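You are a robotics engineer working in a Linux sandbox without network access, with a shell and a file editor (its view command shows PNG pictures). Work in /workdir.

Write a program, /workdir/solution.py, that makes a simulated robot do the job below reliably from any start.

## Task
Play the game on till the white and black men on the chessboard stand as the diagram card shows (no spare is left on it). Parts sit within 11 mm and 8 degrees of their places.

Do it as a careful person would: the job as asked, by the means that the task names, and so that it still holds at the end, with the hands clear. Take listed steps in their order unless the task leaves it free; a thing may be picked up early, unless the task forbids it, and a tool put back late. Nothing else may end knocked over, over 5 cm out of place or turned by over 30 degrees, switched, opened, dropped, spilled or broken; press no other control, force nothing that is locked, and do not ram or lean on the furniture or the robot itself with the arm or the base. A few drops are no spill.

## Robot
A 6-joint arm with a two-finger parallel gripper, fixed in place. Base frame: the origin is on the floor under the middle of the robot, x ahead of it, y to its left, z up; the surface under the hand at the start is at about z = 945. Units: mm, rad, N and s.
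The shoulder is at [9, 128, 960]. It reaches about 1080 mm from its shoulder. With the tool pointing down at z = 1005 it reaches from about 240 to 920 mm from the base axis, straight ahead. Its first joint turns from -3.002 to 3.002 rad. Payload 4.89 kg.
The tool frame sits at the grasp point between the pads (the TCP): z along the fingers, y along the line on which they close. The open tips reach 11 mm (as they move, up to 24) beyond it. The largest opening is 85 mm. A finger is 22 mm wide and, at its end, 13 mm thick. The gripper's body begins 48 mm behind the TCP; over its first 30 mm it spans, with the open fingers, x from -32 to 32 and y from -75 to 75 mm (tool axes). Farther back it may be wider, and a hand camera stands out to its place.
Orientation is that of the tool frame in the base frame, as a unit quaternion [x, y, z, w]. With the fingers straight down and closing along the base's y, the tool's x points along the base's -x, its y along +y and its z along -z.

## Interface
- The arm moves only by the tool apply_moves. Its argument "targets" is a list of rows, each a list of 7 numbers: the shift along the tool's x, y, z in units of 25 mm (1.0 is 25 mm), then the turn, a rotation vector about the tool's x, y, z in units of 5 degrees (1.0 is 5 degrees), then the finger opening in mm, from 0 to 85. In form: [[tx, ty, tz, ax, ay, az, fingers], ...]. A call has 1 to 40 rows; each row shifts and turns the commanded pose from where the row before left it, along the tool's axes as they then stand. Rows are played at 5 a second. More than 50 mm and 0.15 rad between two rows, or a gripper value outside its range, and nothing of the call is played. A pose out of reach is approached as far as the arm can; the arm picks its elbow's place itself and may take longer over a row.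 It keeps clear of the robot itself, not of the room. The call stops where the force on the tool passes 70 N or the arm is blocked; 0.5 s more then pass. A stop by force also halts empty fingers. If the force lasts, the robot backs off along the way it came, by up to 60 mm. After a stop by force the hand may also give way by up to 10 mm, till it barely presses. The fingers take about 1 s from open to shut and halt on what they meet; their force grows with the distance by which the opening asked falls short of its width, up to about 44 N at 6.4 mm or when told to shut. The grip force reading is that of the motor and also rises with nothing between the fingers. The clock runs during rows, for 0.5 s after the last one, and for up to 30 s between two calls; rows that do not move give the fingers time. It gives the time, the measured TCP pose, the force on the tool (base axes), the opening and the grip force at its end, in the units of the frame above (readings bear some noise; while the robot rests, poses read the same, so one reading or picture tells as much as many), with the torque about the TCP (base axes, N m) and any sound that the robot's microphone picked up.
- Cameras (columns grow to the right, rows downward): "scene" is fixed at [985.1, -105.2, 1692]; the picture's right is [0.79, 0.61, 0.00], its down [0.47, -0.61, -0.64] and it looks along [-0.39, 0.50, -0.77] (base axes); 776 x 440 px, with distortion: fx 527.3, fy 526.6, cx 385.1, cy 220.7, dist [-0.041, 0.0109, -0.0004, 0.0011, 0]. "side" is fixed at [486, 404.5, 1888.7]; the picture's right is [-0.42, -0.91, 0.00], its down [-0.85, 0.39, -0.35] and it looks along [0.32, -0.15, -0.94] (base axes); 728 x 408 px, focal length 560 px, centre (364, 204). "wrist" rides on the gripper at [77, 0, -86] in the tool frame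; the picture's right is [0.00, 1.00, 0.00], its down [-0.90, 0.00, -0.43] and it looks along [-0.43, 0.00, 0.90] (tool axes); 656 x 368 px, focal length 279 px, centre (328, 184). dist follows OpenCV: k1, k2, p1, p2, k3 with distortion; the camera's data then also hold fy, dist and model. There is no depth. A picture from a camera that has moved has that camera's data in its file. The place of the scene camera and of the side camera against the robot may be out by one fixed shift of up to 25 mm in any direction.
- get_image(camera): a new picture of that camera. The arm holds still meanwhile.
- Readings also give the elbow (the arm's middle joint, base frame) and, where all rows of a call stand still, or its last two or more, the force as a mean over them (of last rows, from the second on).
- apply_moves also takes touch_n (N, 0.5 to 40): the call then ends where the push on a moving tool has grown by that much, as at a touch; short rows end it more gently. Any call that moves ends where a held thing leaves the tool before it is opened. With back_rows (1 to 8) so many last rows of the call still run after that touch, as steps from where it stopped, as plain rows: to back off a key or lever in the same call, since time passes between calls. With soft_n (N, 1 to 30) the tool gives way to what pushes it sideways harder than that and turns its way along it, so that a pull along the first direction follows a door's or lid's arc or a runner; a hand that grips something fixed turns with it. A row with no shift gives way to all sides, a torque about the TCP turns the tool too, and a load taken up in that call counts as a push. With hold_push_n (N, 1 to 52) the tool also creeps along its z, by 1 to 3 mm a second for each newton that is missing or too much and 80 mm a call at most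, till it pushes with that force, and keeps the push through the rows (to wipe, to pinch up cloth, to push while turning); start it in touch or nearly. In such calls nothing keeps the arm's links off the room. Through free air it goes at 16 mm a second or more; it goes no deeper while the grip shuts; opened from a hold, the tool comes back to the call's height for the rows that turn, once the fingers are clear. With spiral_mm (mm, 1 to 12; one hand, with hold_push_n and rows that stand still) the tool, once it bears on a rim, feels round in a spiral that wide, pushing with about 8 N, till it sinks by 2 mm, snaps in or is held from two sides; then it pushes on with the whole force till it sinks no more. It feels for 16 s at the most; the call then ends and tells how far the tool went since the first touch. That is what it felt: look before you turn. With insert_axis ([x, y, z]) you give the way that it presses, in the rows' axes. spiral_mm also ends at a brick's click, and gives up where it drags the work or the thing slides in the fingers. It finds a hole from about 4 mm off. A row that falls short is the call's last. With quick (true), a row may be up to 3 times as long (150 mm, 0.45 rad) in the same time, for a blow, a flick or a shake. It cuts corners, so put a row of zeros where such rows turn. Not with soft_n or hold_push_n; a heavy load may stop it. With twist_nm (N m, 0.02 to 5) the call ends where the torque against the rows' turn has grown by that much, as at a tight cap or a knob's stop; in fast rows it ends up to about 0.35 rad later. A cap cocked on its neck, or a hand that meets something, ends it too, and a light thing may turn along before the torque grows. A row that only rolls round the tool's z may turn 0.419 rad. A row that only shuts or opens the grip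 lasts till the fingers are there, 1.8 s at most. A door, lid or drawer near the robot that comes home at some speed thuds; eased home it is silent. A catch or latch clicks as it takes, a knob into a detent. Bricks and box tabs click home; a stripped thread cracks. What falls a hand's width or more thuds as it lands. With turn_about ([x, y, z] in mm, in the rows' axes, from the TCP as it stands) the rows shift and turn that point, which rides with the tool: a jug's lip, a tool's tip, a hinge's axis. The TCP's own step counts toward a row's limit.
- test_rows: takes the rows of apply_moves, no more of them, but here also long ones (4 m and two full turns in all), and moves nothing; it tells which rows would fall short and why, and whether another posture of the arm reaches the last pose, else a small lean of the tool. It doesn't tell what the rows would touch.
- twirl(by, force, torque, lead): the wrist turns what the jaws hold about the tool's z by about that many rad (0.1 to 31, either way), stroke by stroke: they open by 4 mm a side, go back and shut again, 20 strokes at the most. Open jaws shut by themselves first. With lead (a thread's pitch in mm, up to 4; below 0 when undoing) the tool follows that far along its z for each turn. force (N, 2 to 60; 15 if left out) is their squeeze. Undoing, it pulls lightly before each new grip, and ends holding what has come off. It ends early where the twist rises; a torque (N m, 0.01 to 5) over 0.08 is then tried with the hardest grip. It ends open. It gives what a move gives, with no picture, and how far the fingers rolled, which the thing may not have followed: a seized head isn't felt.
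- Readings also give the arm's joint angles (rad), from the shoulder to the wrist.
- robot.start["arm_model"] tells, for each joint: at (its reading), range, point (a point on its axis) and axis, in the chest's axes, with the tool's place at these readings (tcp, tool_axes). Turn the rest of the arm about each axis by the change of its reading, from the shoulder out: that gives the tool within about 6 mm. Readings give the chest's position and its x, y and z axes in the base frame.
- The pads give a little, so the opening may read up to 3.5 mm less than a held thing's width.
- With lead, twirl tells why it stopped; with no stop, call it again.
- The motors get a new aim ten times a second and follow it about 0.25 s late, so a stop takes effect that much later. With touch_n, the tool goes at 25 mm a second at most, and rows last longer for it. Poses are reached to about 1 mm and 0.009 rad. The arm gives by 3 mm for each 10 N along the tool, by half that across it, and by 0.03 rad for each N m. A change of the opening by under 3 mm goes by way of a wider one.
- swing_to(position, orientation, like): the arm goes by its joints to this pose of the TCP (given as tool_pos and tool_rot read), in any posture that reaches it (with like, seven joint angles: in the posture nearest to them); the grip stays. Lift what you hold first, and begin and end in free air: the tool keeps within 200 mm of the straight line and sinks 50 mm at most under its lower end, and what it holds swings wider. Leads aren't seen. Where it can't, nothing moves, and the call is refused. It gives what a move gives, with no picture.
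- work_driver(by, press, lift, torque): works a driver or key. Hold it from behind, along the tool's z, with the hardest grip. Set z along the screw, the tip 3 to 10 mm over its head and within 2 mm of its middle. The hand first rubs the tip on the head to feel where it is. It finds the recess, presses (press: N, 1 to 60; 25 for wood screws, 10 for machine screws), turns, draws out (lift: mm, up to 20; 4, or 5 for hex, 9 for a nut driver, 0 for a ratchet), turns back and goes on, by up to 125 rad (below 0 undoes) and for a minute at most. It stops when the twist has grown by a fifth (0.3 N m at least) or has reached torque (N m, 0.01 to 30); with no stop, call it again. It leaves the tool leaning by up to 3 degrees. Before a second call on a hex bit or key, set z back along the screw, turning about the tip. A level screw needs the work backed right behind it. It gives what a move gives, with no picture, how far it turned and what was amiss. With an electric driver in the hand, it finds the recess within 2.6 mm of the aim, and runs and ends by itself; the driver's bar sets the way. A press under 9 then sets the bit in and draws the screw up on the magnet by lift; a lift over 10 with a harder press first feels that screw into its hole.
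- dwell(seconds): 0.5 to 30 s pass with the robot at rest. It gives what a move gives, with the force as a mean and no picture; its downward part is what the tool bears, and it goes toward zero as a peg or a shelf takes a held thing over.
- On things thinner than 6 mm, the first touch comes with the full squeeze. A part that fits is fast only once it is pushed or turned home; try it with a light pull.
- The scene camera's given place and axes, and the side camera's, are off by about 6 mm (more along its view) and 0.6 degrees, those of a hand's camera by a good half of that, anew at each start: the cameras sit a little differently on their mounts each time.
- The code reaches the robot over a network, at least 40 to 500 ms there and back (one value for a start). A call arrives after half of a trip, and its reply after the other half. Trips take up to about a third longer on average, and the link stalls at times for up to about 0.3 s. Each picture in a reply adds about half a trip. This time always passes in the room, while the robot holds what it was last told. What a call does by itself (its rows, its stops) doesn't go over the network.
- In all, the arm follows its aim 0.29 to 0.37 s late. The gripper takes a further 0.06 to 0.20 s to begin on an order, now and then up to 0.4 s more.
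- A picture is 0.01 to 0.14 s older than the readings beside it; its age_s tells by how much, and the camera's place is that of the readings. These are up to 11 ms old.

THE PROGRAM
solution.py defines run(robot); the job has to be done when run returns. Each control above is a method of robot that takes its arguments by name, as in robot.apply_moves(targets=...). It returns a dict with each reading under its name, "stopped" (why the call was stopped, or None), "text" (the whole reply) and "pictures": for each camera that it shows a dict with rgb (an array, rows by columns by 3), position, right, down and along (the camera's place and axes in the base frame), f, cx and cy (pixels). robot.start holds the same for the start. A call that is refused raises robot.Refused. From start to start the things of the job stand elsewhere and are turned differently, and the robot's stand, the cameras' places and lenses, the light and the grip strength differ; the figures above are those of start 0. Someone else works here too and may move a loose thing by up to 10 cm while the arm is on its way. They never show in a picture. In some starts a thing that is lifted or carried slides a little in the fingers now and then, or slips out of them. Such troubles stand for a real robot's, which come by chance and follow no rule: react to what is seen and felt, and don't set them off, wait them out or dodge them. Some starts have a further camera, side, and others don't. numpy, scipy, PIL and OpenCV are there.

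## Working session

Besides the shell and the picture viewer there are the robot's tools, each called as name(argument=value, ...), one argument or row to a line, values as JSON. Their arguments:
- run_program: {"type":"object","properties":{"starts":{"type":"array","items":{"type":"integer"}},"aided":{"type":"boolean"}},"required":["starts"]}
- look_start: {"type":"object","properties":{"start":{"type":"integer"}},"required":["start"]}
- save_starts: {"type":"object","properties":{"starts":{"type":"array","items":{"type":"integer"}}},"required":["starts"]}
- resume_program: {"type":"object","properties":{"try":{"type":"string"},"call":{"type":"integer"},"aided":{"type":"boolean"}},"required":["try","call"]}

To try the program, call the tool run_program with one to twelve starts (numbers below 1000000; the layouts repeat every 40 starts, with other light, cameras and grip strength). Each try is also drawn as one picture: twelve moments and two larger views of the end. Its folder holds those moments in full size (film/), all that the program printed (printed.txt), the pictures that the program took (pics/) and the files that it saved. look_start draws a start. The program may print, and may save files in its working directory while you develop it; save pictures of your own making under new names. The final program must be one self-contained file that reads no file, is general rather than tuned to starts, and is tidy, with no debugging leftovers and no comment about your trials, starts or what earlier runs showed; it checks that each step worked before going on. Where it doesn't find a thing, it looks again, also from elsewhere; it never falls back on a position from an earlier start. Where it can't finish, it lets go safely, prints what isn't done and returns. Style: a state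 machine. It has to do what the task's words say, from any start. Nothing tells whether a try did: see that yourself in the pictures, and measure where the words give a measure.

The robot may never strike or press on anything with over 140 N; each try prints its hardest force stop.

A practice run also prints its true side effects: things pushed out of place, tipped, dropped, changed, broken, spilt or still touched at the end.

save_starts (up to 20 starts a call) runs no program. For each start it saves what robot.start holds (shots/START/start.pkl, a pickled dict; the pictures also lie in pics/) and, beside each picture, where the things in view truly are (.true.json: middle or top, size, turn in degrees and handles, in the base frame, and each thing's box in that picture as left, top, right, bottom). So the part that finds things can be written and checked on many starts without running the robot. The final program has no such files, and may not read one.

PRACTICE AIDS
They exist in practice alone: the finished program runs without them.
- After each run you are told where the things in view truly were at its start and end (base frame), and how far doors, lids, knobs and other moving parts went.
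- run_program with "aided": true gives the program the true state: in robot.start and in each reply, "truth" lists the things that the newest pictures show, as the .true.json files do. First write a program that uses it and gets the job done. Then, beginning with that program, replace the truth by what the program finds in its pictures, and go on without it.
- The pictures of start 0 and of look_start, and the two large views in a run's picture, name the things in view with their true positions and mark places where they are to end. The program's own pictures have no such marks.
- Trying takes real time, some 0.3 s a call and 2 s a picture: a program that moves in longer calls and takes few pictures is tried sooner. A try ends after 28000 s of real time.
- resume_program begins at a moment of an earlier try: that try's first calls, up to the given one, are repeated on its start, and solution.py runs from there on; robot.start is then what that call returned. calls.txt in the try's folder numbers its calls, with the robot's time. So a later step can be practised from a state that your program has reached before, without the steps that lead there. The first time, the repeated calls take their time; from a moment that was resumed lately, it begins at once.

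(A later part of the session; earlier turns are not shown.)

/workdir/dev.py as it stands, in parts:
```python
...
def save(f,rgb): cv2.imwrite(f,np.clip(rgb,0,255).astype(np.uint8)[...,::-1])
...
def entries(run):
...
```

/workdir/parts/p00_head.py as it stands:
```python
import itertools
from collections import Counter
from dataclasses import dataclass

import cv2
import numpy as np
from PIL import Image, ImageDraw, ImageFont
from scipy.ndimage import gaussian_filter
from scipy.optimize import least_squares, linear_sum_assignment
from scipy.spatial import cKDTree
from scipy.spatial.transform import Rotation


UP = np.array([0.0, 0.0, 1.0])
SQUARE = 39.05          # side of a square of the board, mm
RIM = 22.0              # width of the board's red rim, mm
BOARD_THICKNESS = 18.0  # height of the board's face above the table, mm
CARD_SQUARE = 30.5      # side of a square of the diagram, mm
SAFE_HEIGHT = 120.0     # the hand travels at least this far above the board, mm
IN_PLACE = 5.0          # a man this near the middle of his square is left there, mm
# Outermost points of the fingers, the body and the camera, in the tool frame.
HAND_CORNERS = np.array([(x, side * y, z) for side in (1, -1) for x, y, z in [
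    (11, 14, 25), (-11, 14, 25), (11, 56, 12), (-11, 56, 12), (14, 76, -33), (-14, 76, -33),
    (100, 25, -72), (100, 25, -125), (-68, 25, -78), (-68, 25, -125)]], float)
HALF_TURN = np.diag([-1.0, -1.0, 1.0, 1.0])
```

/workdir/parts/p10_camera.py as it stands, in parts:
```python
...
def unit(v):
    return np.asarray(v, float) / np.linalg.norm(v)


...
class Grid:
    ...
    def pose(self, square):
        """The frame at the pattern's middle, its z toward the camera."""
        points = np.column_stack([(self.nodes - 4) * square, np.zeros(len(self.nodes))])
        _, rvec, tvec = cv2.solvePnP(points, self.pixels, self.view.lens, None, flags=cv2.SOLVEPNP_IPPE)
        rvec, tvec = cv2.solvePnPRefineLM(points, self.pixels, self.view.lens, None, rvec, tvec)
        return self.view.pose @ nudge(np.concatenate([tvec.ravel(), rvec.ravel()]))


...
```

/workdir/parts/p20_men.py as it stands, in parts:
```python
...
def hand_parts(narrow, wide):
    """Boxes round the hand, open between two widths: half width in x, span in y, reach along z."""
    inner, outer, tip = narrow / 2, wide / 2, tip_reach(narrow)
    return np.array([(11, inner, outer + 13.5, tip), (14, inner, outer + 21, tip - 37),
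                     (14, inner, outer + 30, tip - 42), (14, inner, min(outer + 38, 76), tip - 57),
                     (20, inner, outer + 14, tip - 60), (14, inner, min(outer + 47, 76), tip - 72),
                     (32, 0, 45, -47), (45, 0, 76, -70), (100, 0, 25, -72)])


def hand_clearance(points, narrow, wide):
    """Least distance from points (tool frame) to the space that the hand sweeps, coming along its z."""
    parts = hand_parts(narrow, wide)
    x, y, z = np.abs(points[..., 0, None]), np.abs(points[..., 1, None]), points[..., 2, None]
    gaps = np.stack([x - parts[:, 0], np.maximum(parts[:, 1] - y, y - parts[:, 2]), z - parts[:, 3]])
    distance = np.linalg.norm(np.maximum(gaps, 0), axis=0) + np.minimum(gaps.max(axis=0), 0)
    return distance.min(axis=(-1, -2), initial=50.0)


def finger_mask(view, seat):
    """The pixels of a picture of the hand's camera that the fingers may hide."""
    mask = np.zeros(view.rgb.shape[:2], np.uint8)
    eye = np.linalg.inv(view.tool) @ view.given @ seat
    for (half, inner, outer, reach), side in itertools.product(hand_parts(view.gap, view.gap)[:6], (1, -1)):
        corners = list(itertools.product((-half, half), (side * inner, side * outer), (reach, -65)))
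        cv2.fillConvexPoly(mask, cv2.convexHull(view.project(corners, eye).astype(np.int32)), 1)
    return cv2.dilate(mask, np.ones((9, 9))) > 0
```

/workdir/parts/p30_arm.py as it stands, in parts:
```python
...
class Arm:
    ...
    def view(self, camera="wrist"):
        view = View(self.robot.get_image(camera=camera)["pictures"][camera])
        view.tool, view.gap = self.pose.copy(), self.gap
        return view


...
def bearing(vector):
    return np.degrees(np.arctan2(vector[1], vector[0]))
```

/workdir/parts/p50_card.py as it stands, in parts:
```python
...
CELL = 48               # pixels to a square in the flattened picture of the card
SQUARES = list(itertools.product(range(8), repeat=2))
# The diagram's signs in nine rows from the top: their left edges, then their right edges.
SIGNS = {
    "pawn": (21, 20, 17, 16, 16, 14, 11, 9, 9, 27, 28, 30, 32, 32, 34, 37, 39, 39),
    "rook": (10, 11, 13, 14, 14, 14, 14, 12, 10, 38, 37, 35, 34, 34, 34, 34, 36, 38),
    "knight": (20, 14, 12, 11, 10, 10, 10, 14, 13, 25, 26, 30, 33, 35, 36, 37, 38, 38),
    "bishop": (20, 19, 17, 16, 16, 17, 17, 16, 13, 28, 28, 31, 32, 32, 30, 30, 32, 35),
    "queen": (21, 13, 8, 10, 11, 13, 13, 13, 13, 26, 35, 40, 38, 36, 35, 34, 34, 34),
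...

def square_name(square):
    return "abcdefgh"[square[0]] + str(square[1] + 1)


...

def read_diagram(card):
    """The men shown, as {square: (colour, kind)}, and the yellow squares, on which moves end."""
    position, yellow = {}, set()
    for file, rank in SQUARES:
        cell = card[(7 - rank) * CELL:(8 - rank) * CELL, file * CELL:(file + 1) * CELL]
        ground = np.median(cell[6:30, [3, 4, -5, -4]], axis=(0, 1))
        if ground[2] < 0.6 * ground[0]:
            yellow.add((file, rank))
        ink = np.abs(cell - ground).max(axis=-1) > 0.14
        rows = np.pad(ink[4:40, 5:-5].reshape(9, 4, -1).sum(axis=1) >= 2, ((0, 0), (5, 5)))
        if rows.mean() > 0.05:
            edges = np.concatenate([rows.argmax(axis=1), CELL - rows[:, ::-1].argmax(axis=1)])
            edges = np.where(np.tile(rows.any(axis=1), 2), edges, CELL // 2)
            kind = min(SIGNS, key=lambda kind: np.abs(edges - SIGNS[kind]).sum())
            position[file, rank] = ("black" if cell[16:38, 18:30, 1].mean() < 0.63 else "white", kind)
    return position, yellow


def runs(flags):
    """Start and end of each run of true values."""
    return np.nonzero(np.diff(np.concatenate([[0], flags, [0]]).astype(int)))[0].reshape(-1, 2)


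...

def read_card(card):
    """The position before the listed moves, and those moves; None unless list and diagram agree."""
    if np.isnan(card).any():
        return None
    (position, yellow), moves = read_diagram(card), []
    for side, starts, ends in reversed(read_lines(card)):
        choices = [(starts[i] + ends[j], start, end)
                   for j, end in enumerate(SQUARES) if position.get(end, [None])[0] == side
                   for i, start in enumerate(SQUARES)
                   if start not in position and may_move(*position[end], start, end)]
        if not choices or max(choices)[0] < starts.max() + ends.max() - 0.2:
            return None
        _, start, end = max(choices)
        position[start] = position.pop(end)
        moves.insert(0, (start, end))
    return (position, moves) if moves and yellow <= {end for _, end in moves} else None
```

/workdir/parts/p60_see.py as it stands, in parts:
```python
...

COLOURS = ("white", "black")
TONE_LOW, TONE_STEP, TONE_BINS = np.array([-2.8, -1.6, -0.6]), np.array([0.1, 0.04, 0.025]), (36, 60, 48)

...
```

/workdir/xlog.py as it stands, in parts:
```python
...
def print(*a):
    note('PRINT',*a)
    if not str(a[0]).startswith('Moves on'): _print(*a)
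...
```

View /workdir/v/flat2.png

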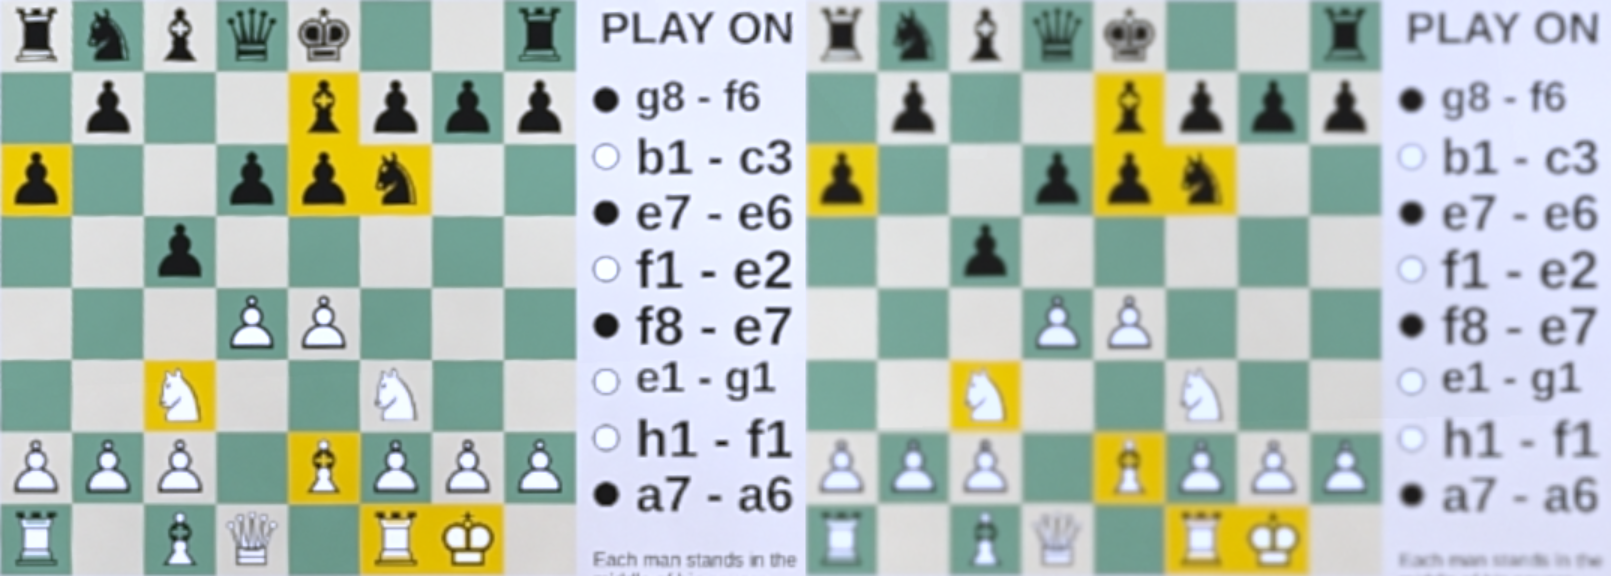

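```bash
cd /workdir && cat > t8.py <<'E'
from dev import *
F=pickle.load(open('v/flat.pkl','rb'))
ref=read_diagram(F[0])
def rd(card,thr=0.14,bw=0.4):
    position, yellow = {}, set(); margins=[]
    for file, rank in SQUARES:
        cell = card[(7 - rank) * CELL:(8 - rank) * CELL, file * CELL:(file + 1) * CELL]
        ground = np.median(cell[6:14, [6, 7, 8, -9, -8, -7]], axis=(0, 1))
        w=np.ones(3)
        if ground[2] < 0.6 * ground[0]:
            yellow.add((file, rank)); w[2]=bw
        if ground[0]<0.75: w[:]=0.8
        ink = (np.abs(cell - ground)*w).max(axis=-1) > thr
        rows = np.pad(ink[4:40, 5:-5].reshape(9, 4, -1).sum(axis=1) >= 2, ((0, 0), (5, 5)))
        if rows[2:,10:-10].mean() > 0.1:
            edges = np.concatenate([rows.argmax(axis=1), CELL - rows[:, ::-1].argmax(axis=1)])
            edges = np.where(np.tile(rows.any(axis=1), 2), edges, CELL // 2)
            sc=sorted((np.abs(edges - SIGNS[kind]).sum(),kind) for kind in SIGNS)
            kind=sc[0][1]; margins.append(sc[1][0]-sc[0][0])
            position[file, rank] = ("black" if cell[16:38, 18:30, 1].mean() < 0.63 else "white", kind)
    return position, yellow, min(margins)
for k in F:
    out=[]
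    for sg in (0,1,1.5,2,2.5):
        c=cv2.GaussianBlur(F[k],(0,0),sg) if sg else F[k]
        p,y,m=rd(c)
        bad=[(square_name(s),p.get(s,'--')[1]) for s in SQUARES if p.get(s)!=ref[0].get(s)]
        out.append((int(m),bad,y==ref[1]))
    print(k,out)
E
python t8.py
```

```text
0 [(29, [], True), (9, [], True), (3, [], True), (4, [('b2', 'bishop'), ('d1', 'bishop'), ('d4', 'bishop'), ('f2', 'bishop'), ('f3', 'bishop'), ('h2', 'bishop')], True), (0, [('a1', 'bishop'), ('b2', 'bishop'), ('d1', 'bishop'), ('d4', 'bishop'), ('d8', 'bishop'), ('f2', 'bishop'), ('f3', 'bishop'), ('h2', 'bishop')], True)]
19 [(0, [('b2', 'bishop'), ('d4', 'bishop')], True), (4, [('a1', 'bishop'), ('b2', 'bishop'), ('d4', 'bishop'), ('f2', 'bishop'), ('h2', 'bishop')], True), (4, [('a1', 'bishop'), ('b2', 'bishop'), ('d1', 'bishop'), ('d4', 'bishop'), ('f2', 'bishop'), ('f3', 'bishop'), ('h2', 'bishop')], True), (0, [('a1', 'bishop'), ('b2', 'bishop'), ('d1', 'bishop'), ('d4', 'bishop'), ('d8', 'bishop'), ('f2', 'bishop'), ('f3', 'bishop'), ('h2', 'bishop')], True), (0, [('a1', 'bishop'), ('b2', 'bishop'), ('c2', 'bishop'), ('d1', 'bishop'), ('d4', 'bishop'), ('d8', 'bishop'), ('f2', 'bishop'), ('f3', 'bishop'), ('h2', 'bishop')], True)]
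10 [(33, [], True), (30, [], True), (8, [], True), (0, [('b2', 'bishop'), ('d1', 'knight'), ('d4', 'bishop'), ('h2', 'bishop')], True), (6, [('a1', 'bishop'), ('b2', 'bishop'), ('d1', 'bishop'), ('d4', 'bishop'), ('f2', 'bishop'), ('f3', 'bishop'), ('h2', 'bishop')], True)]
43 [(33, [], True), (35, [], True), (17, [], True), (2, [], True), (0, [('b2', 'bishop'), ('d1', 'bishop'), ('d4', 'bishop'), ('f2', 'bishop'), ('f3', 'bishop'), ('h2', 'bishop')], True)]
57 [(29, [], True), (29, [], True), (19, [], True), (2, [], True), (2, [('b2', 'bishop'), ('d1', 'pawn'), ('d4', 'bishop'), ('f2', 'bishop'), ('f3', 'pawn'), ('h2', 'bishop')], True)]
61 [(10, [], True), (4, [], True), (0, [('b2', 'bishop'), ('f2', 'bishop'), ('f3', 'bishop'), ('h2', 'bishop')], True), (4, [('a1', 'bishop'), ('b2', 'bishop'), ('d1', 'bishop'), ('d4', 'bishop'), ('f2', 'bishop'), ('f3', 'bishop'), ('h2', 'bishop')], True), (2, [('a1', 'bishop'), ('b2', 'bishop'), ('d1', 'bishop'), ('d4', 'bishop'), ('d8', 'pawn'), ('f2', 'bishop'), ('f3', 'bishop'), ('h2', 'bishop')], True)]
67 [(33, [], True), (18, [], True), (2, [], True), (0, [('b2', 'bishop'), ('d4', 'bishop'), ('f2', 'bishop'), ('f3', 'pawn'), ('h2', 'bishop')], True), (4, [('a1', 'bishop'), ('b2', 'bishop'), ('d1', 'bishop'), ('d4', 'bishop'), ('f2', 'bishop'), ('f3', 'bishop'), ('h2', 'bishop')], True)]
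69 [(31, [], True), (29, [], True), (10, [], True), (2, [('d1', 'knight'), ('f2', 'bishop')], True), (4, [('a1', 'bishop'), ('b2', 'bishop'), ('d1', 'bishop'), ('d4', 'bishop'), ('f2', 'bishop'), ('f3', 'bishop'), ('h2', 'bishop')], True)]
6 [(0, [('f2', 'bishop'), ('h2', 'bishop')], True), (2, [('a1', 'bishop'), ('b2', 'bishop'), ('d4', 'bishop'), ('f2', 'bishop'), ('h2', 'bishop')], True), (2, [('a1', 'bishop'), ('b2', 'bishop'), ('d1', 'bishop'), ('d4', 'bishop'), ('f2', 'bishop'), ('f3', 'bishop'), ('h2', 'bishop')], True), (2, [('a1', 'bishop'), ('b2', 'bishop'), ('d1', 'bishop'), ('d4', 'bishop'), ('d8', 'bishop'), ('f2', 'bishop'), ('f3', 'bishop'), ('h2', 'bishop')], True), (2, [('a1', 'bishop'), ('b2', 'bishop'), ('d1', 'bishop'), ('d4', 'bishop'), ('d8', 'bishop'), ('f2', 'bishop'), ('f3', 'bishop'), ('h2', 'bishop'), ('h8', 'queen')], True)]
```

```bash
cd /workdir && cat > t8.py <<'E'
from dev import *
F=pickle.load(open('v/flat.pkl','rb'))
c=np.mean([F[k] for k in (10,43,57,67)],axis=0)
def cell(c,s):
    f,r=s; return c[(7-r)*48:(8-r)*48,f*48:(f+1)*48]
sq=dict(pawn=[(1,6),(3,3)],rook=[(0,7),(5,0)],knight=[(1,7),(2,2)],bishop=[(2,7),(4,1)],queen=[(3,7),(3,0)],king=[(4,7),(6,0)])
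save('v/signs.png',cv2.resize(np.vstack([np.hstack([cell(c,sq[k][j]) for k in sq]) for j in (0,1)])*200,None,fx=5,fy=5,interpolation=cv2.INTER_NEAREST))
for k in sq:
    for j in (0,1):
        x=cell(c,sq[k][j]); g=np.median(x[6:14,[6,7,8,-9,-8,-7]],axis=(0,1)); ink=np.abs(x-g).max(-1)>0.25; ink[:,:3]=ink[:,-3:]=0
        print(k,j,[ (int(r.argmax()),int(48-r[::-1].argmax())) if r.any() else None for r in ink[4:46:3]])
E
python t8.py
```

```text
pawn 0 [None, (20, 28), (20, 28), (19, 29), (17, 31), (16, 32), (17, 31), (17, 32), (13, 35), (11, 37), (10, 39), (9, 39), (10, 39), None]
pawn 1 [None, (20, 27), (20, 27), (19, 29), (17, 31), (16, 32), (17, 31), (16, 32), (13, 35), (11, 37), (10, 38), (9, 39), (10, 38), None]
rook 0 [None, (10, 38), (13, 36), (13, 35), (15, 33), (15, 33), (15, 33), (15, 33), (15, 33), (14, 34), (13, 36), (10, 38), (10, 38), None]
rook 1 [(23, 24), (10, 38), (11, 37), (13, 35), (13, 35), (15, 34), (15, 33), (15, 33), (13, 34), (14, 34), (13, 35), (10, 37), (10, 38), None]
knight 0 [None, (21, 25), (15, 25), (15, 27), (13, 30), (12, 32), (12, 34), (11, 35), (10, 36), (16, 37), (16, 38), (15, 38), (15, 38), None]
knight 1 [None, (16, 26), (13, 27), (12, 28), (11, 31), (10, 33), (10, 35), (9, 35), (10, 37), (12, 37), (13, 38), (13, 38), (15, 38), None]
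bishop 0 [None, (20, 28), (20, 28), (19, 29), (17, 32), (16, 32), (17, 31), (19, 29), (18, 30), (18, 30), (17, 31), (15, 33), (13, 35), None]
bishop 1 [(21, 22), (20, 28), (18, 29), (18, 29), (17, 31), (16, 32), (17, 31), (17, 31), (18, 30), (16, 31), (16, 33), (14, 34), (13, 34), None]
queen 0 [None, (15, 33), (14, 34), (8, 40), (9, 39), (11, 37), (12, 36), (13, 35), (13, 34), (13, 34), (13, 34), (13, 34), (14, 34), None]
queen 1 [None, (31, 33), (17, 25), (11, 40), (9, 38), (11, 37), (11, 27), (14, 31), (13, 34), (13, 34), (13, 34), (13, 34), (13, 34), None]
king 0 [None, (20, 28), (22, 26), (12, 36), (8, 39), (7, 41), (6, 41), (7, 41), (9, 39), (12, 36), (12, 35), (12, 35), (13, 35), None]
king 1 [None, (21, 27), (19, 29), (13, 35), (9, 39), (7, 41), (6, 41), (7, 41), (9, 39), (11, 37), (11, 35), (12, 35), (13, 35), None]
```

View /workdir/v/signs.png

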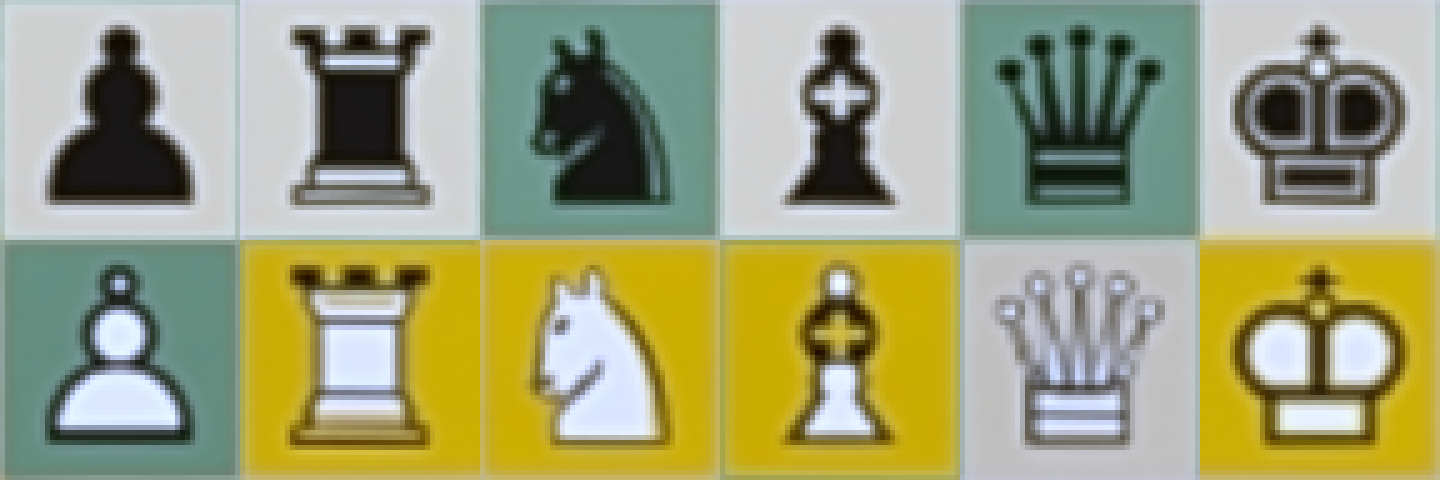

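```bash
cd /workdir && cat > t8.py <<'E'
from dev import *
F=pickle.load(open('v/flat.pkl','rb'))
ref=read_diagram(F[0])
SIGNS = {
    "pawn": (20, 21, 19, 17, 16, 17, 17, 14, 11, 10, 9, 9),
    "rook": (10, 12, 13, 14, 15, 15, 15, 14, 14, 13, 10, 10),
    "knight": (16, 14, 13, 12, 11, 10, 10, 10, 16, 15, 14, 14),
    "bishop": (20, 20, 19, 17, 16, 17, 18, 18, 17, 17, 15, 13),
    "queen": (21, 14, 9, 9, 11, 12, 13, 13, 13, 13, 13, 13),
    "king": (21, 21, 13, 9, 7, 6, 7, 9, 12, 12, 12, 12),
}
KNIGHT_BACK=(26, 26, 28, 31, 33, 35, 35, 37, 37, 38, 38, 38)
def sign_layers(kind,blur):
    left=np.array(SIGNS[kind]); right=KNIGHT_BACK if kind=='knight' else CELL-left
    rows,cols=np.mgrid[:CELL,:CELL]+0.5; levels=np.arange(7.5,42,3)
    body=((np.interp(rows,levels,left)<cols)&(cols<np.interp(rows,levels,right))&(rows>5)&(rows<41)).astype(np.float32)
    layers=[body,cv2.erode(body,np.ones((5,5))),np.ones_like(body)]
    return np.column_stack([cv2.GaussianBlur(l,(0,0),blur)[5:-5,5:-5].ravel() for l in layers])
L={(k,b):sign_layers(k,b) for k in SIGNS for b in (1,2.2)}
def rd(card):
    position, yellow = {}, set(); margins=[]; emp=[];occ=[];cols=[]
    for file, rank in SQUARES:
        cell = card[(7 - rank) * CELL:(8 - rank) * CELL, file * CELL:(file + 1) * CELL]
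        ground = np.median(cell[6:14, [6, 7, 8, -9, -8, -7]], axis=(0, 1))
        if ground[2] < 0.6 * ground[0]:
            yellow.add((file, rank))
        d=np.abs(cell[14:40,14:34]-ground).max(-1).mean()
        (occ if (file,rank) in ref[0] else emp).append(d)
        if d>0.1:
            y=cell[5:-5,5:-5].reshape(-1,3)
            res={}
            for (k,b),A in L.items(): res[k]=min(res.get(k,1e9),np.linalg.lstsq(A,y,rcond=None)[1].sum())
            sc=sorted((v,k) for k,v in res.items()); margins.append((round(sc[1][0]/sc[0][0],2),square_name((file,rank)),sc[1][1]))
            position[file, rank] = ("black" if cell[16:38, 18:30, 1].mean() < 0.63 else "white", sc[0][1])
    return position, yellow, min(margins),max(emp),min(occ)
for k in F:
    out=[]
    for sg in (0,1.5,2.5):
        c=cv2.GaussianBlur(F[k],(0,0),sg) if sg else F[k]
        p,y,m,e,o=rd(c)
        bad=[(square_name(s),p.get(s,'--')[1]) for s in SQUARES if p.get(s)!=ref[0].get(s)]
        print(k,sg,m,bad,y==ref[1],round(e,2),round(o,2))
E
python t8.py | sed 's/np.float..//g'
```

```text
0 0 ((1.11), 'd1', 'king') [('a1', 'queen'), ('f1', 'queen')] True 0.01 0.21
0 1.5 ((1.03), 'c1', 'pawn') [('a1', 'queen'), ('f1', 'queen')] True 0.01 0.15
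0 2.5 ((1.06), 'a8', 'queen') [('a1', 'queen'), ('c1', 'pawn'), ('f1', 'queen')] True 0.01 0.13
19 0 ((1.02), 'c1', 'bishop') [('a1', 'queen'), ('c1', 'pawn'), ('f1', 'queen')] True 0.02 0.14
19 1.5 ((1.06), 'e2', 'pawn') [('a1', 'queen'), ('c1', 'pawn'), ('f1', 'queen')] True 0.02 0.13
19 2.5 ((1.0), 'e2', 'bishop') [('a1', 'queen'), ('a8', 'queen'), ('c1', 'pawn'), ('e2', 'pawn'), ('f1', 'queen'), ('h8', 'queen')] True 0.02 0.12
10 0 ((1.06), 'f1', 'queen') [('a1', 'queen')] True 0.02 0.26
10 1.5 ((1.04), 'c1', 'pawn') [('a1', 'queen'), ('f1', 'queen')] True 0.02 0.16
10 2.5 ((1.12), 'c1', 'bishop') [('a1', 'queen'), ('c1', 'pawn'), ('f1', 'queen')] True 0.02 0.13
43 0 ((1.05), 'a1', 'rook') [('a1', 'queen')] True 0.02 0.29
43 1.5 ((1.0), 'f1', 'queen') [('a1', 'queen')] True 0.02 0.18
43 2.5 ((1.08), 'c1', 'bishop') [('a1', 'queen'), ('c1', 'pawn'), ('f1', 'queen')] True 0.02 0.16
57 0 ((1.07), 'f1', 'queen') [('a1', 'queen')] True 0.02 0.32
57 1.5 ((1.0), 'f1', 'queen') [('a1', 'queen')] True 0.01 0.19
57 2.5 ((1.05), 'c1', 'bishop') [('a1', 'queen'), ('c1', 'pawn'), ('f1', 'queen')] True 0.01 0.16
61 0 ((1.12), 'c1', 'pawn') [('a1', 'queen'), ('f1', 'queen')] True 0.01 0.17
61 1.5 ((1.0), 'c1', 'pawn') [('a1', 'queen'), ('f1', 'queen')] True 0.01 0.14
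61 2.5 ((1.04), 'h8', 'queen') [('a1', 'queen'), ('c1', 'pawn'), ('f1', 'queen')] True 0.02 0.12
67 0 ((1.09), 'f1', 'rook') [('a1', 'queen'), ('f1', 'queen')] True 0.02 0.2
67 1.5 ((1.01), 'c1', 'pawn') [('a1', 'queen'), ('f1', 'queen')] True 0.02 0.15
67 2.5 ((1.14), 'c1', 'bishop') [('a1', 'queen'), ('c1', 'pawn'), ('f1', 'queen')] True 0.02 0.13
69 0 ((1.1), 'a1', 'rook') [('a1', 'queen'), ('f1', 'queen')] True 0.01 0.24
69 1.5 ((1.06), 'c1', 'pawn') [('a1', 'queen'), ('f1', 'queen')] True 0.01 0.16
69 2.5 ((1.09), 'c1', 'bishop') [('a1', 'queen'), ('c1', 'pawn'), ('f1', 'queen')] True 0.01 0.14
6 0 ((1.03), 'c1', 'pawn') [('a1', 'queen'), ('f1', 'queen')] True 0.01 0.15
6 1.5 ((1.04), 'a8', 'queen') [('a1', 'queen'), ('c1', 'pawn'), ('f1', 'queen')] True 0.01 0.14
6 2.5 ((1.08), 'h8', 'queen') [('a1', 'queen'), ('a8', 'queen'), ('c1', 'pawn'), ('f1', 'queen')] True 0.02 0.12
```

```bash
cd /workdir && cat > t8.py <<'E'
from dev import *
F=pickle.load(open('v/flat.pkl','rb'))
ref=read_diagram(F[0])
def alpha(card):
    paper=np.percentile(card[:,8*CELL+6:].reshape(-1,3),70,axis=0)
    A=np.zeros((384,384))
    for file, rank in SQUARES:
        sl=np.s_[(7 - rank) * CELL:(8 - rank) * CELL, file * CELL:(file + 1) * CELL]
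        cell = card[sl]
        ground = np.median(cell[6:14, [6, 7, 8, -9, -8, -7]], axis=(0, 1))
        A[sl]=1-cell@np.linalg.pinv(np.array([ground,paper]))[:,0]
    return A
save('v/alpha.png',np.vstack([np.hstack([np.dstack([alpha(cv2.GaussianBlur(F[k],(0,0),s))]*3) for k in (0,19,6,61)]) for s in (0.1,2)])*200+30)
E
python t8.py
```

```text
(no output)
```

View /workdir/v/alpha.png

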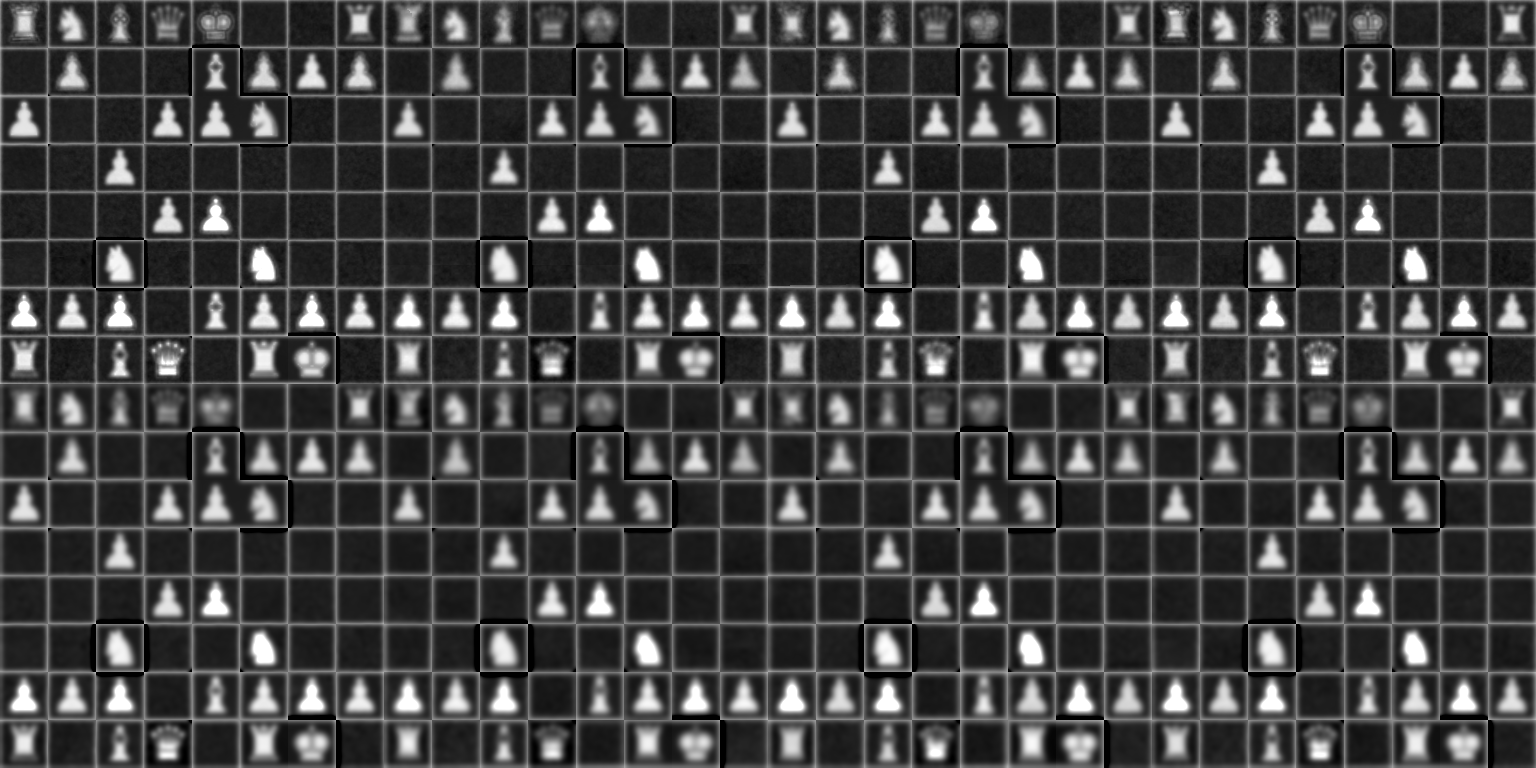

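```bash
cd /workdir && python - <<'E'
import re
p='parts/p50_card.py'; s=open(p).read()
a=s.index("# The diagram's signs"); b=s.index("def square_name")
s=s[:a]+'''# The left edges of the diagram's signs in twelve rows from the top. All but the knight are symmetrical.
SIGNS = {
    "pawn": (20, 21, 19, 17, 16, 17, 17, 14, 11, 10, 9, 9),
    "rook": (10, 12, 13, 14, 15, 15, 15, 14, 14, 13, 10, 10),
    "knight": (16, 14, 13, 12, 11, 10, 10, 10, 16, 15, 14, 14),
    "bishop": (20, 20, 19, 17, 16, 17, 18, 18, 17, 17, 15, 13),
    "queen": (21, 15, 11, 11, 12, 12, 13, 13, 13, 13, 13, 13),
    "king": (21, 21, 13, 9, 7, 6, 7, 9, 12, 12, 12, 12),
}
KNIGHTS_BACK = (26, 26, 28, 31, 33, 35, 35, 37, 37, 38, 38, 38)
FULL_SET = ["king", "queen"] + 2 * ["rook", "bishop", "knight"] + 8 * ["pawn"]


'''+s[b:]
a=s.index("def read_diagram"); b=s.index("def runs(")
s=s[:a]+'''def sign_print(cover):
    """The inner part of a square's picture as a unit vector."""
    inner = cv2.GaussianBlur(cover.astype(np.float32), (0, 0), 1.0)[4:-4, 5:-5]
    return unit((inner - inner.mean()).ravel())


def printed_sign(kind):
    rows, cols = np.mgrid[:CELL, :CELL] + 0.5
    edges = SIGNS[kind], KNIGHTS_BACK if kind == "knight" else np.subtract(CELL, SIGNS[kind])
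    left, right = (np.interp(rows, np.arange(7.5, 42, 3), edge) for edge in edges)
    body = (left < cols) & (cols < right) & (rows > 5) & (rows < 41)
    return sign_print(cv2.GaussianBlur(body.astype(np.float32), (0, 0), 1.5))


def read_diagram(card):
    """The men shown, as {square: (colour, kind)}, and the yellow squares, on which moves end."""
    paper = np.percentile(card[:, 8 * CELL + 6:], 70, axis=(0, 1))
    prints, position, yellow = {colour: {} for colour in COLOURS}, {}, set()
    for file, rank in SQUARES:
        cell = card[(7 - rank) * CELL:(8 - rank) * CELL, file * CELL:(file + 1) * CELL]
        ground = np.median(cell[6:14, [6, 7, 8, -9, -8, -7]], axis=(0, 1))
        if ground[2] < 0.6 * ground[0]:
            yellow.add((file, rank))
        cover = 1 - cell @ np.linalg.pinv([ground, paper])[:, 0]
        if cover[16:38, 18:30].mean() > 0.25:
            prints["black" if cell[16:38, 18:30, 1].mean() < 0.63 else "white"][file, rank] = sign_print(cover)
    signs = np.array([printed_sign(kind) for kind in FULL_SET])
    for colour, seen in prints.items():
        likeness = np.reshape(list(seen.values()), (-1, signs.shape[1])) @ signs.T
        for k, sign in zip(*linear_sum_assignment(likeness, maximize=True)):
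            position[list(seen)[k]] = (colour, FULL_SET[sign])
    return position, yellow


'''+s[b:]
open(p,'w').write(s)
p='parts/p60_see.py'; s=open(p).read(); s=s.replace('COLOURS = ("white", "black")\n',''); open(p,'w').write(s)
p='parts/p00_head.py'; s=open(p).read(); s=s.replace('UP = np','COLOURS = ("white", "black")\nUP = np'); open(p,'w').write(s)
E
cat > t8.py <<'E'
from dev import *
F=pickle.load(open('v/flat.pkl','rb'))
ref=read_diagram(F[0]); print(len(ref[0]),Counter(ref[0].values()))
kinds=list(SIGNS); S=np.array([printed_sign(k) for k in kinds])
for k in F:
    for sg in (0,1.5,2.5):
        c=cv2.GaussianBlur(F[k],(0,0),sg) if sg else F[k]
        p,y=read_diagram(c)
        paper = np.percentile(c[:, 8 * CELL + 6:], 70, axis=(0, 1)); mg=[];e=[];o=[];bl=[];wh=[]
        for file,rank in SQUARES:
            cell = c[(7 - rank) * CELL:(8 - rank) * CELL, file * CELL:(file + 1) * CELL]
            ground = np.median(cell[6:14, [6, 7, 8, -9, -8, -7]], axis=(0, 1))
            cover = 1 - cell @ np.linalg.pinv([ground, paper])[:, 0]
            (o if (file,rank) in ref[0] else e).append(cover[16:38, 18:30].mean())
            if (file,rank) in ref[0]:
                (bl if ref[0][file,rank][0]=='black' else wh).append(cell[16:38, 18:30, 1].mean())
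                l=S@sign_print(cover); i=kinds.index(ref[0][file,rank][1]); mg.append((round(float(l[i]-np.delete(l,i).max()),2),square_name((file,rank))))
        r=read_card(c)
        print(k,sg,p==ref[0],y==ref[1],sorted(mg)[:3],np.array([max(e),min(o),max(bl),min(wh)]),r and r[1]==read_card(F[0])[1])
E
python t8.py
```

```text
32 Counter({('white', 'pawn'): 8, ('black', 'pawn'): 8, ('white', 'rook'): 2, ('white', 'bishop'): 2, ('white', 'knight'): 2, ('black', 'rook'): 2, ('black', 'knight'): 2, ('black', 'bishop'): 2, ('white', 'queen'): 1, ('white', 'king'): 1, ('black', 'queen'): 1, ('black', 'king'): 1})
0 0 True True [(0.02, 'a8'), (0.04, 'a1'), (0.04, 'h8')] [0.03 0.45 0.48 0.74] True
0 1.5 True True [(0.01, 'a8'), (0.02, 'a1'), (0.02, 'h8')] [0.02 0.41 0.48 0.73] True
0 2.5 True True [(-0.0, 'a8'), (0.0, 'h8'), (0.01, 'a1')] [0.01 0.38 0.49 0.73] None
19 0 True True [(-0.01, 'f1'), (0.0, 'a1'), (0.01, 'h8')] [0.02 0.36 0.52 0.76] True
19 1.5 True True [(-0.02, 'f1'), (-0.0, 'a1'), (0.0, 'h8')] [0.02 0.36 0.52 0.75] None
19 2.5 True True [(-0.03, 'f1'), (-0.01, 'a1'), (-0.01, 'h8')] [0.03 0.34 0.53 0.74] None
10 0 True True [(-0.02, 'a8'), (0.05, 'd1'), (0.06, 'a1')] [0.05 0.47 0.44 0.75] True
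10 1.5 True True [(-0.02, 'a8'), (0.05, 'a1'), (0.05, 'd1')] [0.04 0.46 0.45 0.75] True
10 2.5 True True [(-0.03, 'a8'), (0.02, 'h8'), (0.03, 'a1')] [0.01 0.45 0.46 0.73] None
43 0 True True [(0.05, 'a8'), (0.05, 'd1'), (0.06, 'e8')] [0.03 0.48 0.46 0.68] True
43 1.5 True True [(0.04, 'a8'), (0.05, 'h8'), (0.06, 'a1')] [0.03 0.48 0.47 0.67] True
43 2.5 True True [(0.02, 'h8'), (0.03, 'a8'), (0.04, 'a1')] [0.02 0.46 0.47 0.67] None
57 0 True True [(0.01, 'a8'), (0.04, 'd1'), (0.05, 'a1')] [0.02 0.5  0.36 0.7 ] True
57 1.5 True True [(0.01, 'a8'), (0.04, 'a1'), (0.05, 'd1')] [0.02 0.5  0.37 0.7 ] True
57 2.5 True True [(0.01, 'a8'), (0.02, 'a1'), (0.02, 'h8')] [0.01 0.47 0.4  0.69] None
61 0 True True [(0.01, 'a8'), (0.02, 'a1'), (0.03, 'f1')] [0.03 0.43 0.49 0.76] True
61 1.5 True True [(0.01, 'a1'), (0.01, 'a8'), (0.02, 'f1')] [0.02 0.41 0.5  0.75] None
61 2.5 True True [(-0.0, 'a1'), (0.0, 'a8'), (-0.0, 'h8')] [0.01 0.38 0.5  0.74] None
67 0 True True [(0.03, 'a8'), (0.04, 'h8'), (0.06, 'a1')] [0.03 0.46 0.47 0.76] True
67 1.5 True True [(0.03, 'a8'), (0.03, 'h8'), (0.04, 'a1')] [0.02 0.45 0.47 0.75] True
67 2.5 True True [(0.0, 'h8'), (0.01, 'a8'), (0.03, 'a1')] [0.02 0.44 0.47 0.74] None
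69 0 True True [(-0.03, 'a8'), (0.04, 'd1'), (0.06, 'f1')] [0.02 0.42 0.45 0.74] True
69 1.5 True True [(-0.04, 'a8'), (0.04, 'd1'), (0.04, 'f1')] [0.01 0.41 0.45 0.73] True
69 2.5 True True [(-0.04, 'a8'), (0.02, 'f1'), (0.03, 'h8')] [0.03 0.4  0.45 0.72] None
6 0 True True [(-0.01, 'a1'), (-0.01, 'a8'), (0.0, 'f1')] [0.01 0.39 0.49 0.79] True
6 1.5 True True [(-0.02, 'a1'), (-0.02, 'a8'), (-0.0, 'f1')] [0.01 0.37 0.5  0.79] None
6 2.5 True True [(-0.03, 'a8'), (-0.02, 'a1'), (-0.01, 'f1')] [0.01 0.33 0.53 0.78] None
```

```bash
cd /workdir && cat > t9.py <<'E'
from dev import *
F=pickle.load(open('v/flat.pkl','rb'))
ref=read_diagram(F[0]); kinds=list(SIGNS); X=[];Y=[]
for k in F:
    for sg in (0,1.5):
        c=cv2.GaussianBlur(F[k],(0,0),sg) if sg else F[k]
        paper = np.percentile(c[:, 8 * CELL + 6:], 70, axis=(0, 1))
        for (file,rank),(col,kd) in ref[0].items():
            cell = c[(7 - rank) * CELL:(8 - rank) * CELL, file * CELL:(file + 1) * CELL]
            ground = np.median(cell[6:14, [6, 7, 8, -9, -8, -7]], axis=(0, 1))
            X.append(sign_print(1 - cell @ np.linalg.pinv([ground, paper])[:, 0])); Y.append(kinds.index(kd))
X=np.array(X);Y=np.array(Y)
for kd in kinds:
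    m=X[Y==kinds.index(kd)].mean(0)
    for it in range(4):
        for j in range(12):
            base=list(SIGNS[kd]); best=[]
            for d in (0,-1,1):
                t=base.copy(); t[j]+=d; SIGNS[kd]=tuple(t); best.append((printed_sign(kd)@m,tuple(t)))
            SIGNS[kd]=max(best)[1]
    print(f'    "{kd}": {SIGNS[kd]},',max(best)[0])
L=X@np.array([printed_sign(k) for k in kinds]).T
own=L[np.arange(len(Y)),Y].copy(); L[np.arange(len(Y)),Y]=-1
for i,k in enumerate(kinds): print(k,(own-L.max(1))[Y==i].min())
E
python t9.py
```

```text
    "pawn": (22, 22, 19, 18, 16, 18, 17, 14, 11, 11, 10, 13), 0.9734499781782338
    "rook": (11, 15, 12, 15, 14, 14, 15, 13, 14, 17, 13, 14), 0.8940600687922589
    "knight": (20, 14, 14, 13, 12, 11, 12, 9, 17, 14, 15, 14), 0.9547490631303508
    "bishop": (21, 18, 22, 17, 19, 19, 17, 19, 17, 16, 15, 14), 0.948483741248137
    "queen": (23, 13, 7, 9, 16, 12, 12, 13, 13, 13, 13, 17), 0.842302195917481
    "king": (22, 25, 16, 8, 9, 7, 9, 8, 14, 13, 16, 15), 0.9317099648091033
pawn 0.06116967600634371
rook 0.01667408518712432
knight 0.06823593992042831
bishop 0.0703498908609167
queen 0.031672339049607534
king 0.05072384305819988
```

```bash
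cd /workdir && python - <<'E'
p='parts/p50_card.py'; s=open(p).read()
s=s.replace('(10, 12, 13, 14, 15, 15, 15, 14, 14, 13, 10, 10)','(11, 13, 13, 14, 14, 15, 15, 14, 14, 15, 13, 13)').replace('(21, 15, 11, 11, 12, 12, 13, 13, 13, 13, 13, 13)','(23, 13, 8, 10, 14, 12, 12, 13, 13, 13, 13, 16)').replace('(20, 20, 19, 17, 16, 17, 18, 18, 17, 17, 15, 13)','(21, 20, 20, 18, 18, 18, 18, 18, 17, 16, 15, 14)').replace('(21, 21, 13, 9, 7, 6, 7, 9, 12, 12, 12, 12)','(22, 23, 15, 9, 8, 7, 8, 9, 13, 13, 14, 14)')
s=s.replace('def read_card(card)','def read_game(card)')
open(p,'w').write(s)
p='parts/p20_men.py'; s=open(p).read()
a=s.index("    return np.array([(11, inner"); b=s.index("def hand_clearance")
s=s[:a]+'''    return np.array([(11, inner, outer + 13.5, tip), (14, inner, min(outer + 36, 76), tip - 33.5),
                     (20, inner, outer + 14, tip - 40), (14, inner, min(outer + 47, 76), tip - 66),
                     (32, 0, 45, -47), (45, 0, 76, -70), (100, 0, 25, -72)])


'''+s[b:]
s=s.replace("hand_parts(view.gap, view.gap)[:6]","hand_parts(view.gap, view.gap)[:4]")
open(p,'w').write(s)
E
sed -i 's/read_card(/read_game(/g' t8.py; python t8.py | awk 'NR>1' | cut -c1-110 | head -12
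cat > t10.py <<'E'
from dev import *
es,pal=entries('010_start0')
ims=[]
for n,v,b,men,k,held in [es[0],es[1],es[2],es[-1]]:
    m=finger_mask(v,b.seat); im=v.rgb.copy(); im[m&(cv2.erode(m.astype(np.uint8),np.ones((3,3)))==0)]=(255,0,255); ims.append(im)
save('v/fm.png',np.vstack([np.hstack(ims[:2]),np.hstack(ims[2:])]))
for run in ['010_start0','010_start19','011_start3','011_start5','011_start17']:
    es,pal=entries(run); n,v,b,men,k,held=es[0]
    print(run,[(square_name(m.square),round(bearing(m.pose[:3,0]))) for m in men if m.kind=='knight'],b.pose[:3,3],bearing(b.pose[:3,0]))
E
python t10.py
```

```text
0 0 True True [(0.04, 'a8'), (0.06, 'a1'), (0.06, 'h8')] [0.03 0.45 0.48 0.74] True
0 1.5 True True [(0.04, 'a8'), (0.05, 'a1'), (0.05, 'h8')] [0.02 0.41 0.48 0.73] True
0 2.5 True True [(0.03, 'a8'), (0.04, 'a1'), (0.04, 'f1')] [0.01 0.38 0.49 0.73] None
19 0 True True [(0.01, 'f1'), (0.03, 'a1'), (0.04, 'e8')] [0.02 0.36 0.52 0.76] True
19 1.5 True True [(0.01, 'f1'), (0.03, 'a1'), (0.04, 'e8')] [0.02 0.36 0.52 0.75] None
19 2.5 True True [(0.01, 'f1'), (0.03, 'a1'), (0.03, 'e8')] [0.03 0.34 0.53 0.74] None
10 0 True True [(0.02, 'a8'), (0.06, 'a2'), (0.06, 'c2')] [0.05 0.47 0.44 0.75] True
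10 1.5 True True [(0.02, 'a8'), (0.06, 'a2'), (0.06, 'c2')] [0.04 0.46 0.45 0.75] True
10 2.5 True True [(0.01, 'a8'), (0.05, 'd1'), (0.05, 'h8')] [0.01 0.45 0.46 0.73] None
43 0 True True [(0.06, 'd1'), (0.07, 'a8'), (0.07, 'e8')] [0.03 0.48 0.46 0.68] True
43 1.5 True True [(0.06, 'a8'), (0.06, 'd1'), (0.07, 'h8')] [0.03 0.48 0.47 0.67] True
43 2.5 True True [(0.05, 'h8'), (0.06, 'a8'), (0.06, 'd1')] [0.02 0.46 0.47 0.67] None
010_start0 [('b8', -46), ('f3', 57), ('b1', 157), ('f6', -34)] [747.01 257.77 963.34] -43.968674307478054
010_start19 [('b8', 131), ('f3', 57), ('b1', 154), ('f6', -29)] [640.55 152.02 963.73] -43.99170406910958
011_start3 [('b8', 134), ('f3', 60), ('b1', 157), ('f6', -26)] [745.77 116.5  964.06] -43.99312562473358
011_start5 [('b8', -49), ('f3', 57), ('b1', 151), ('f6', -31)] [710.29 292.96 963.86] -44.01264455613643
011_start17 [('b8', -46), ('f3', 57), ('b1', 157), ('f6', -32)] [746.15 188.13 963.92] -43.904889366988634
```

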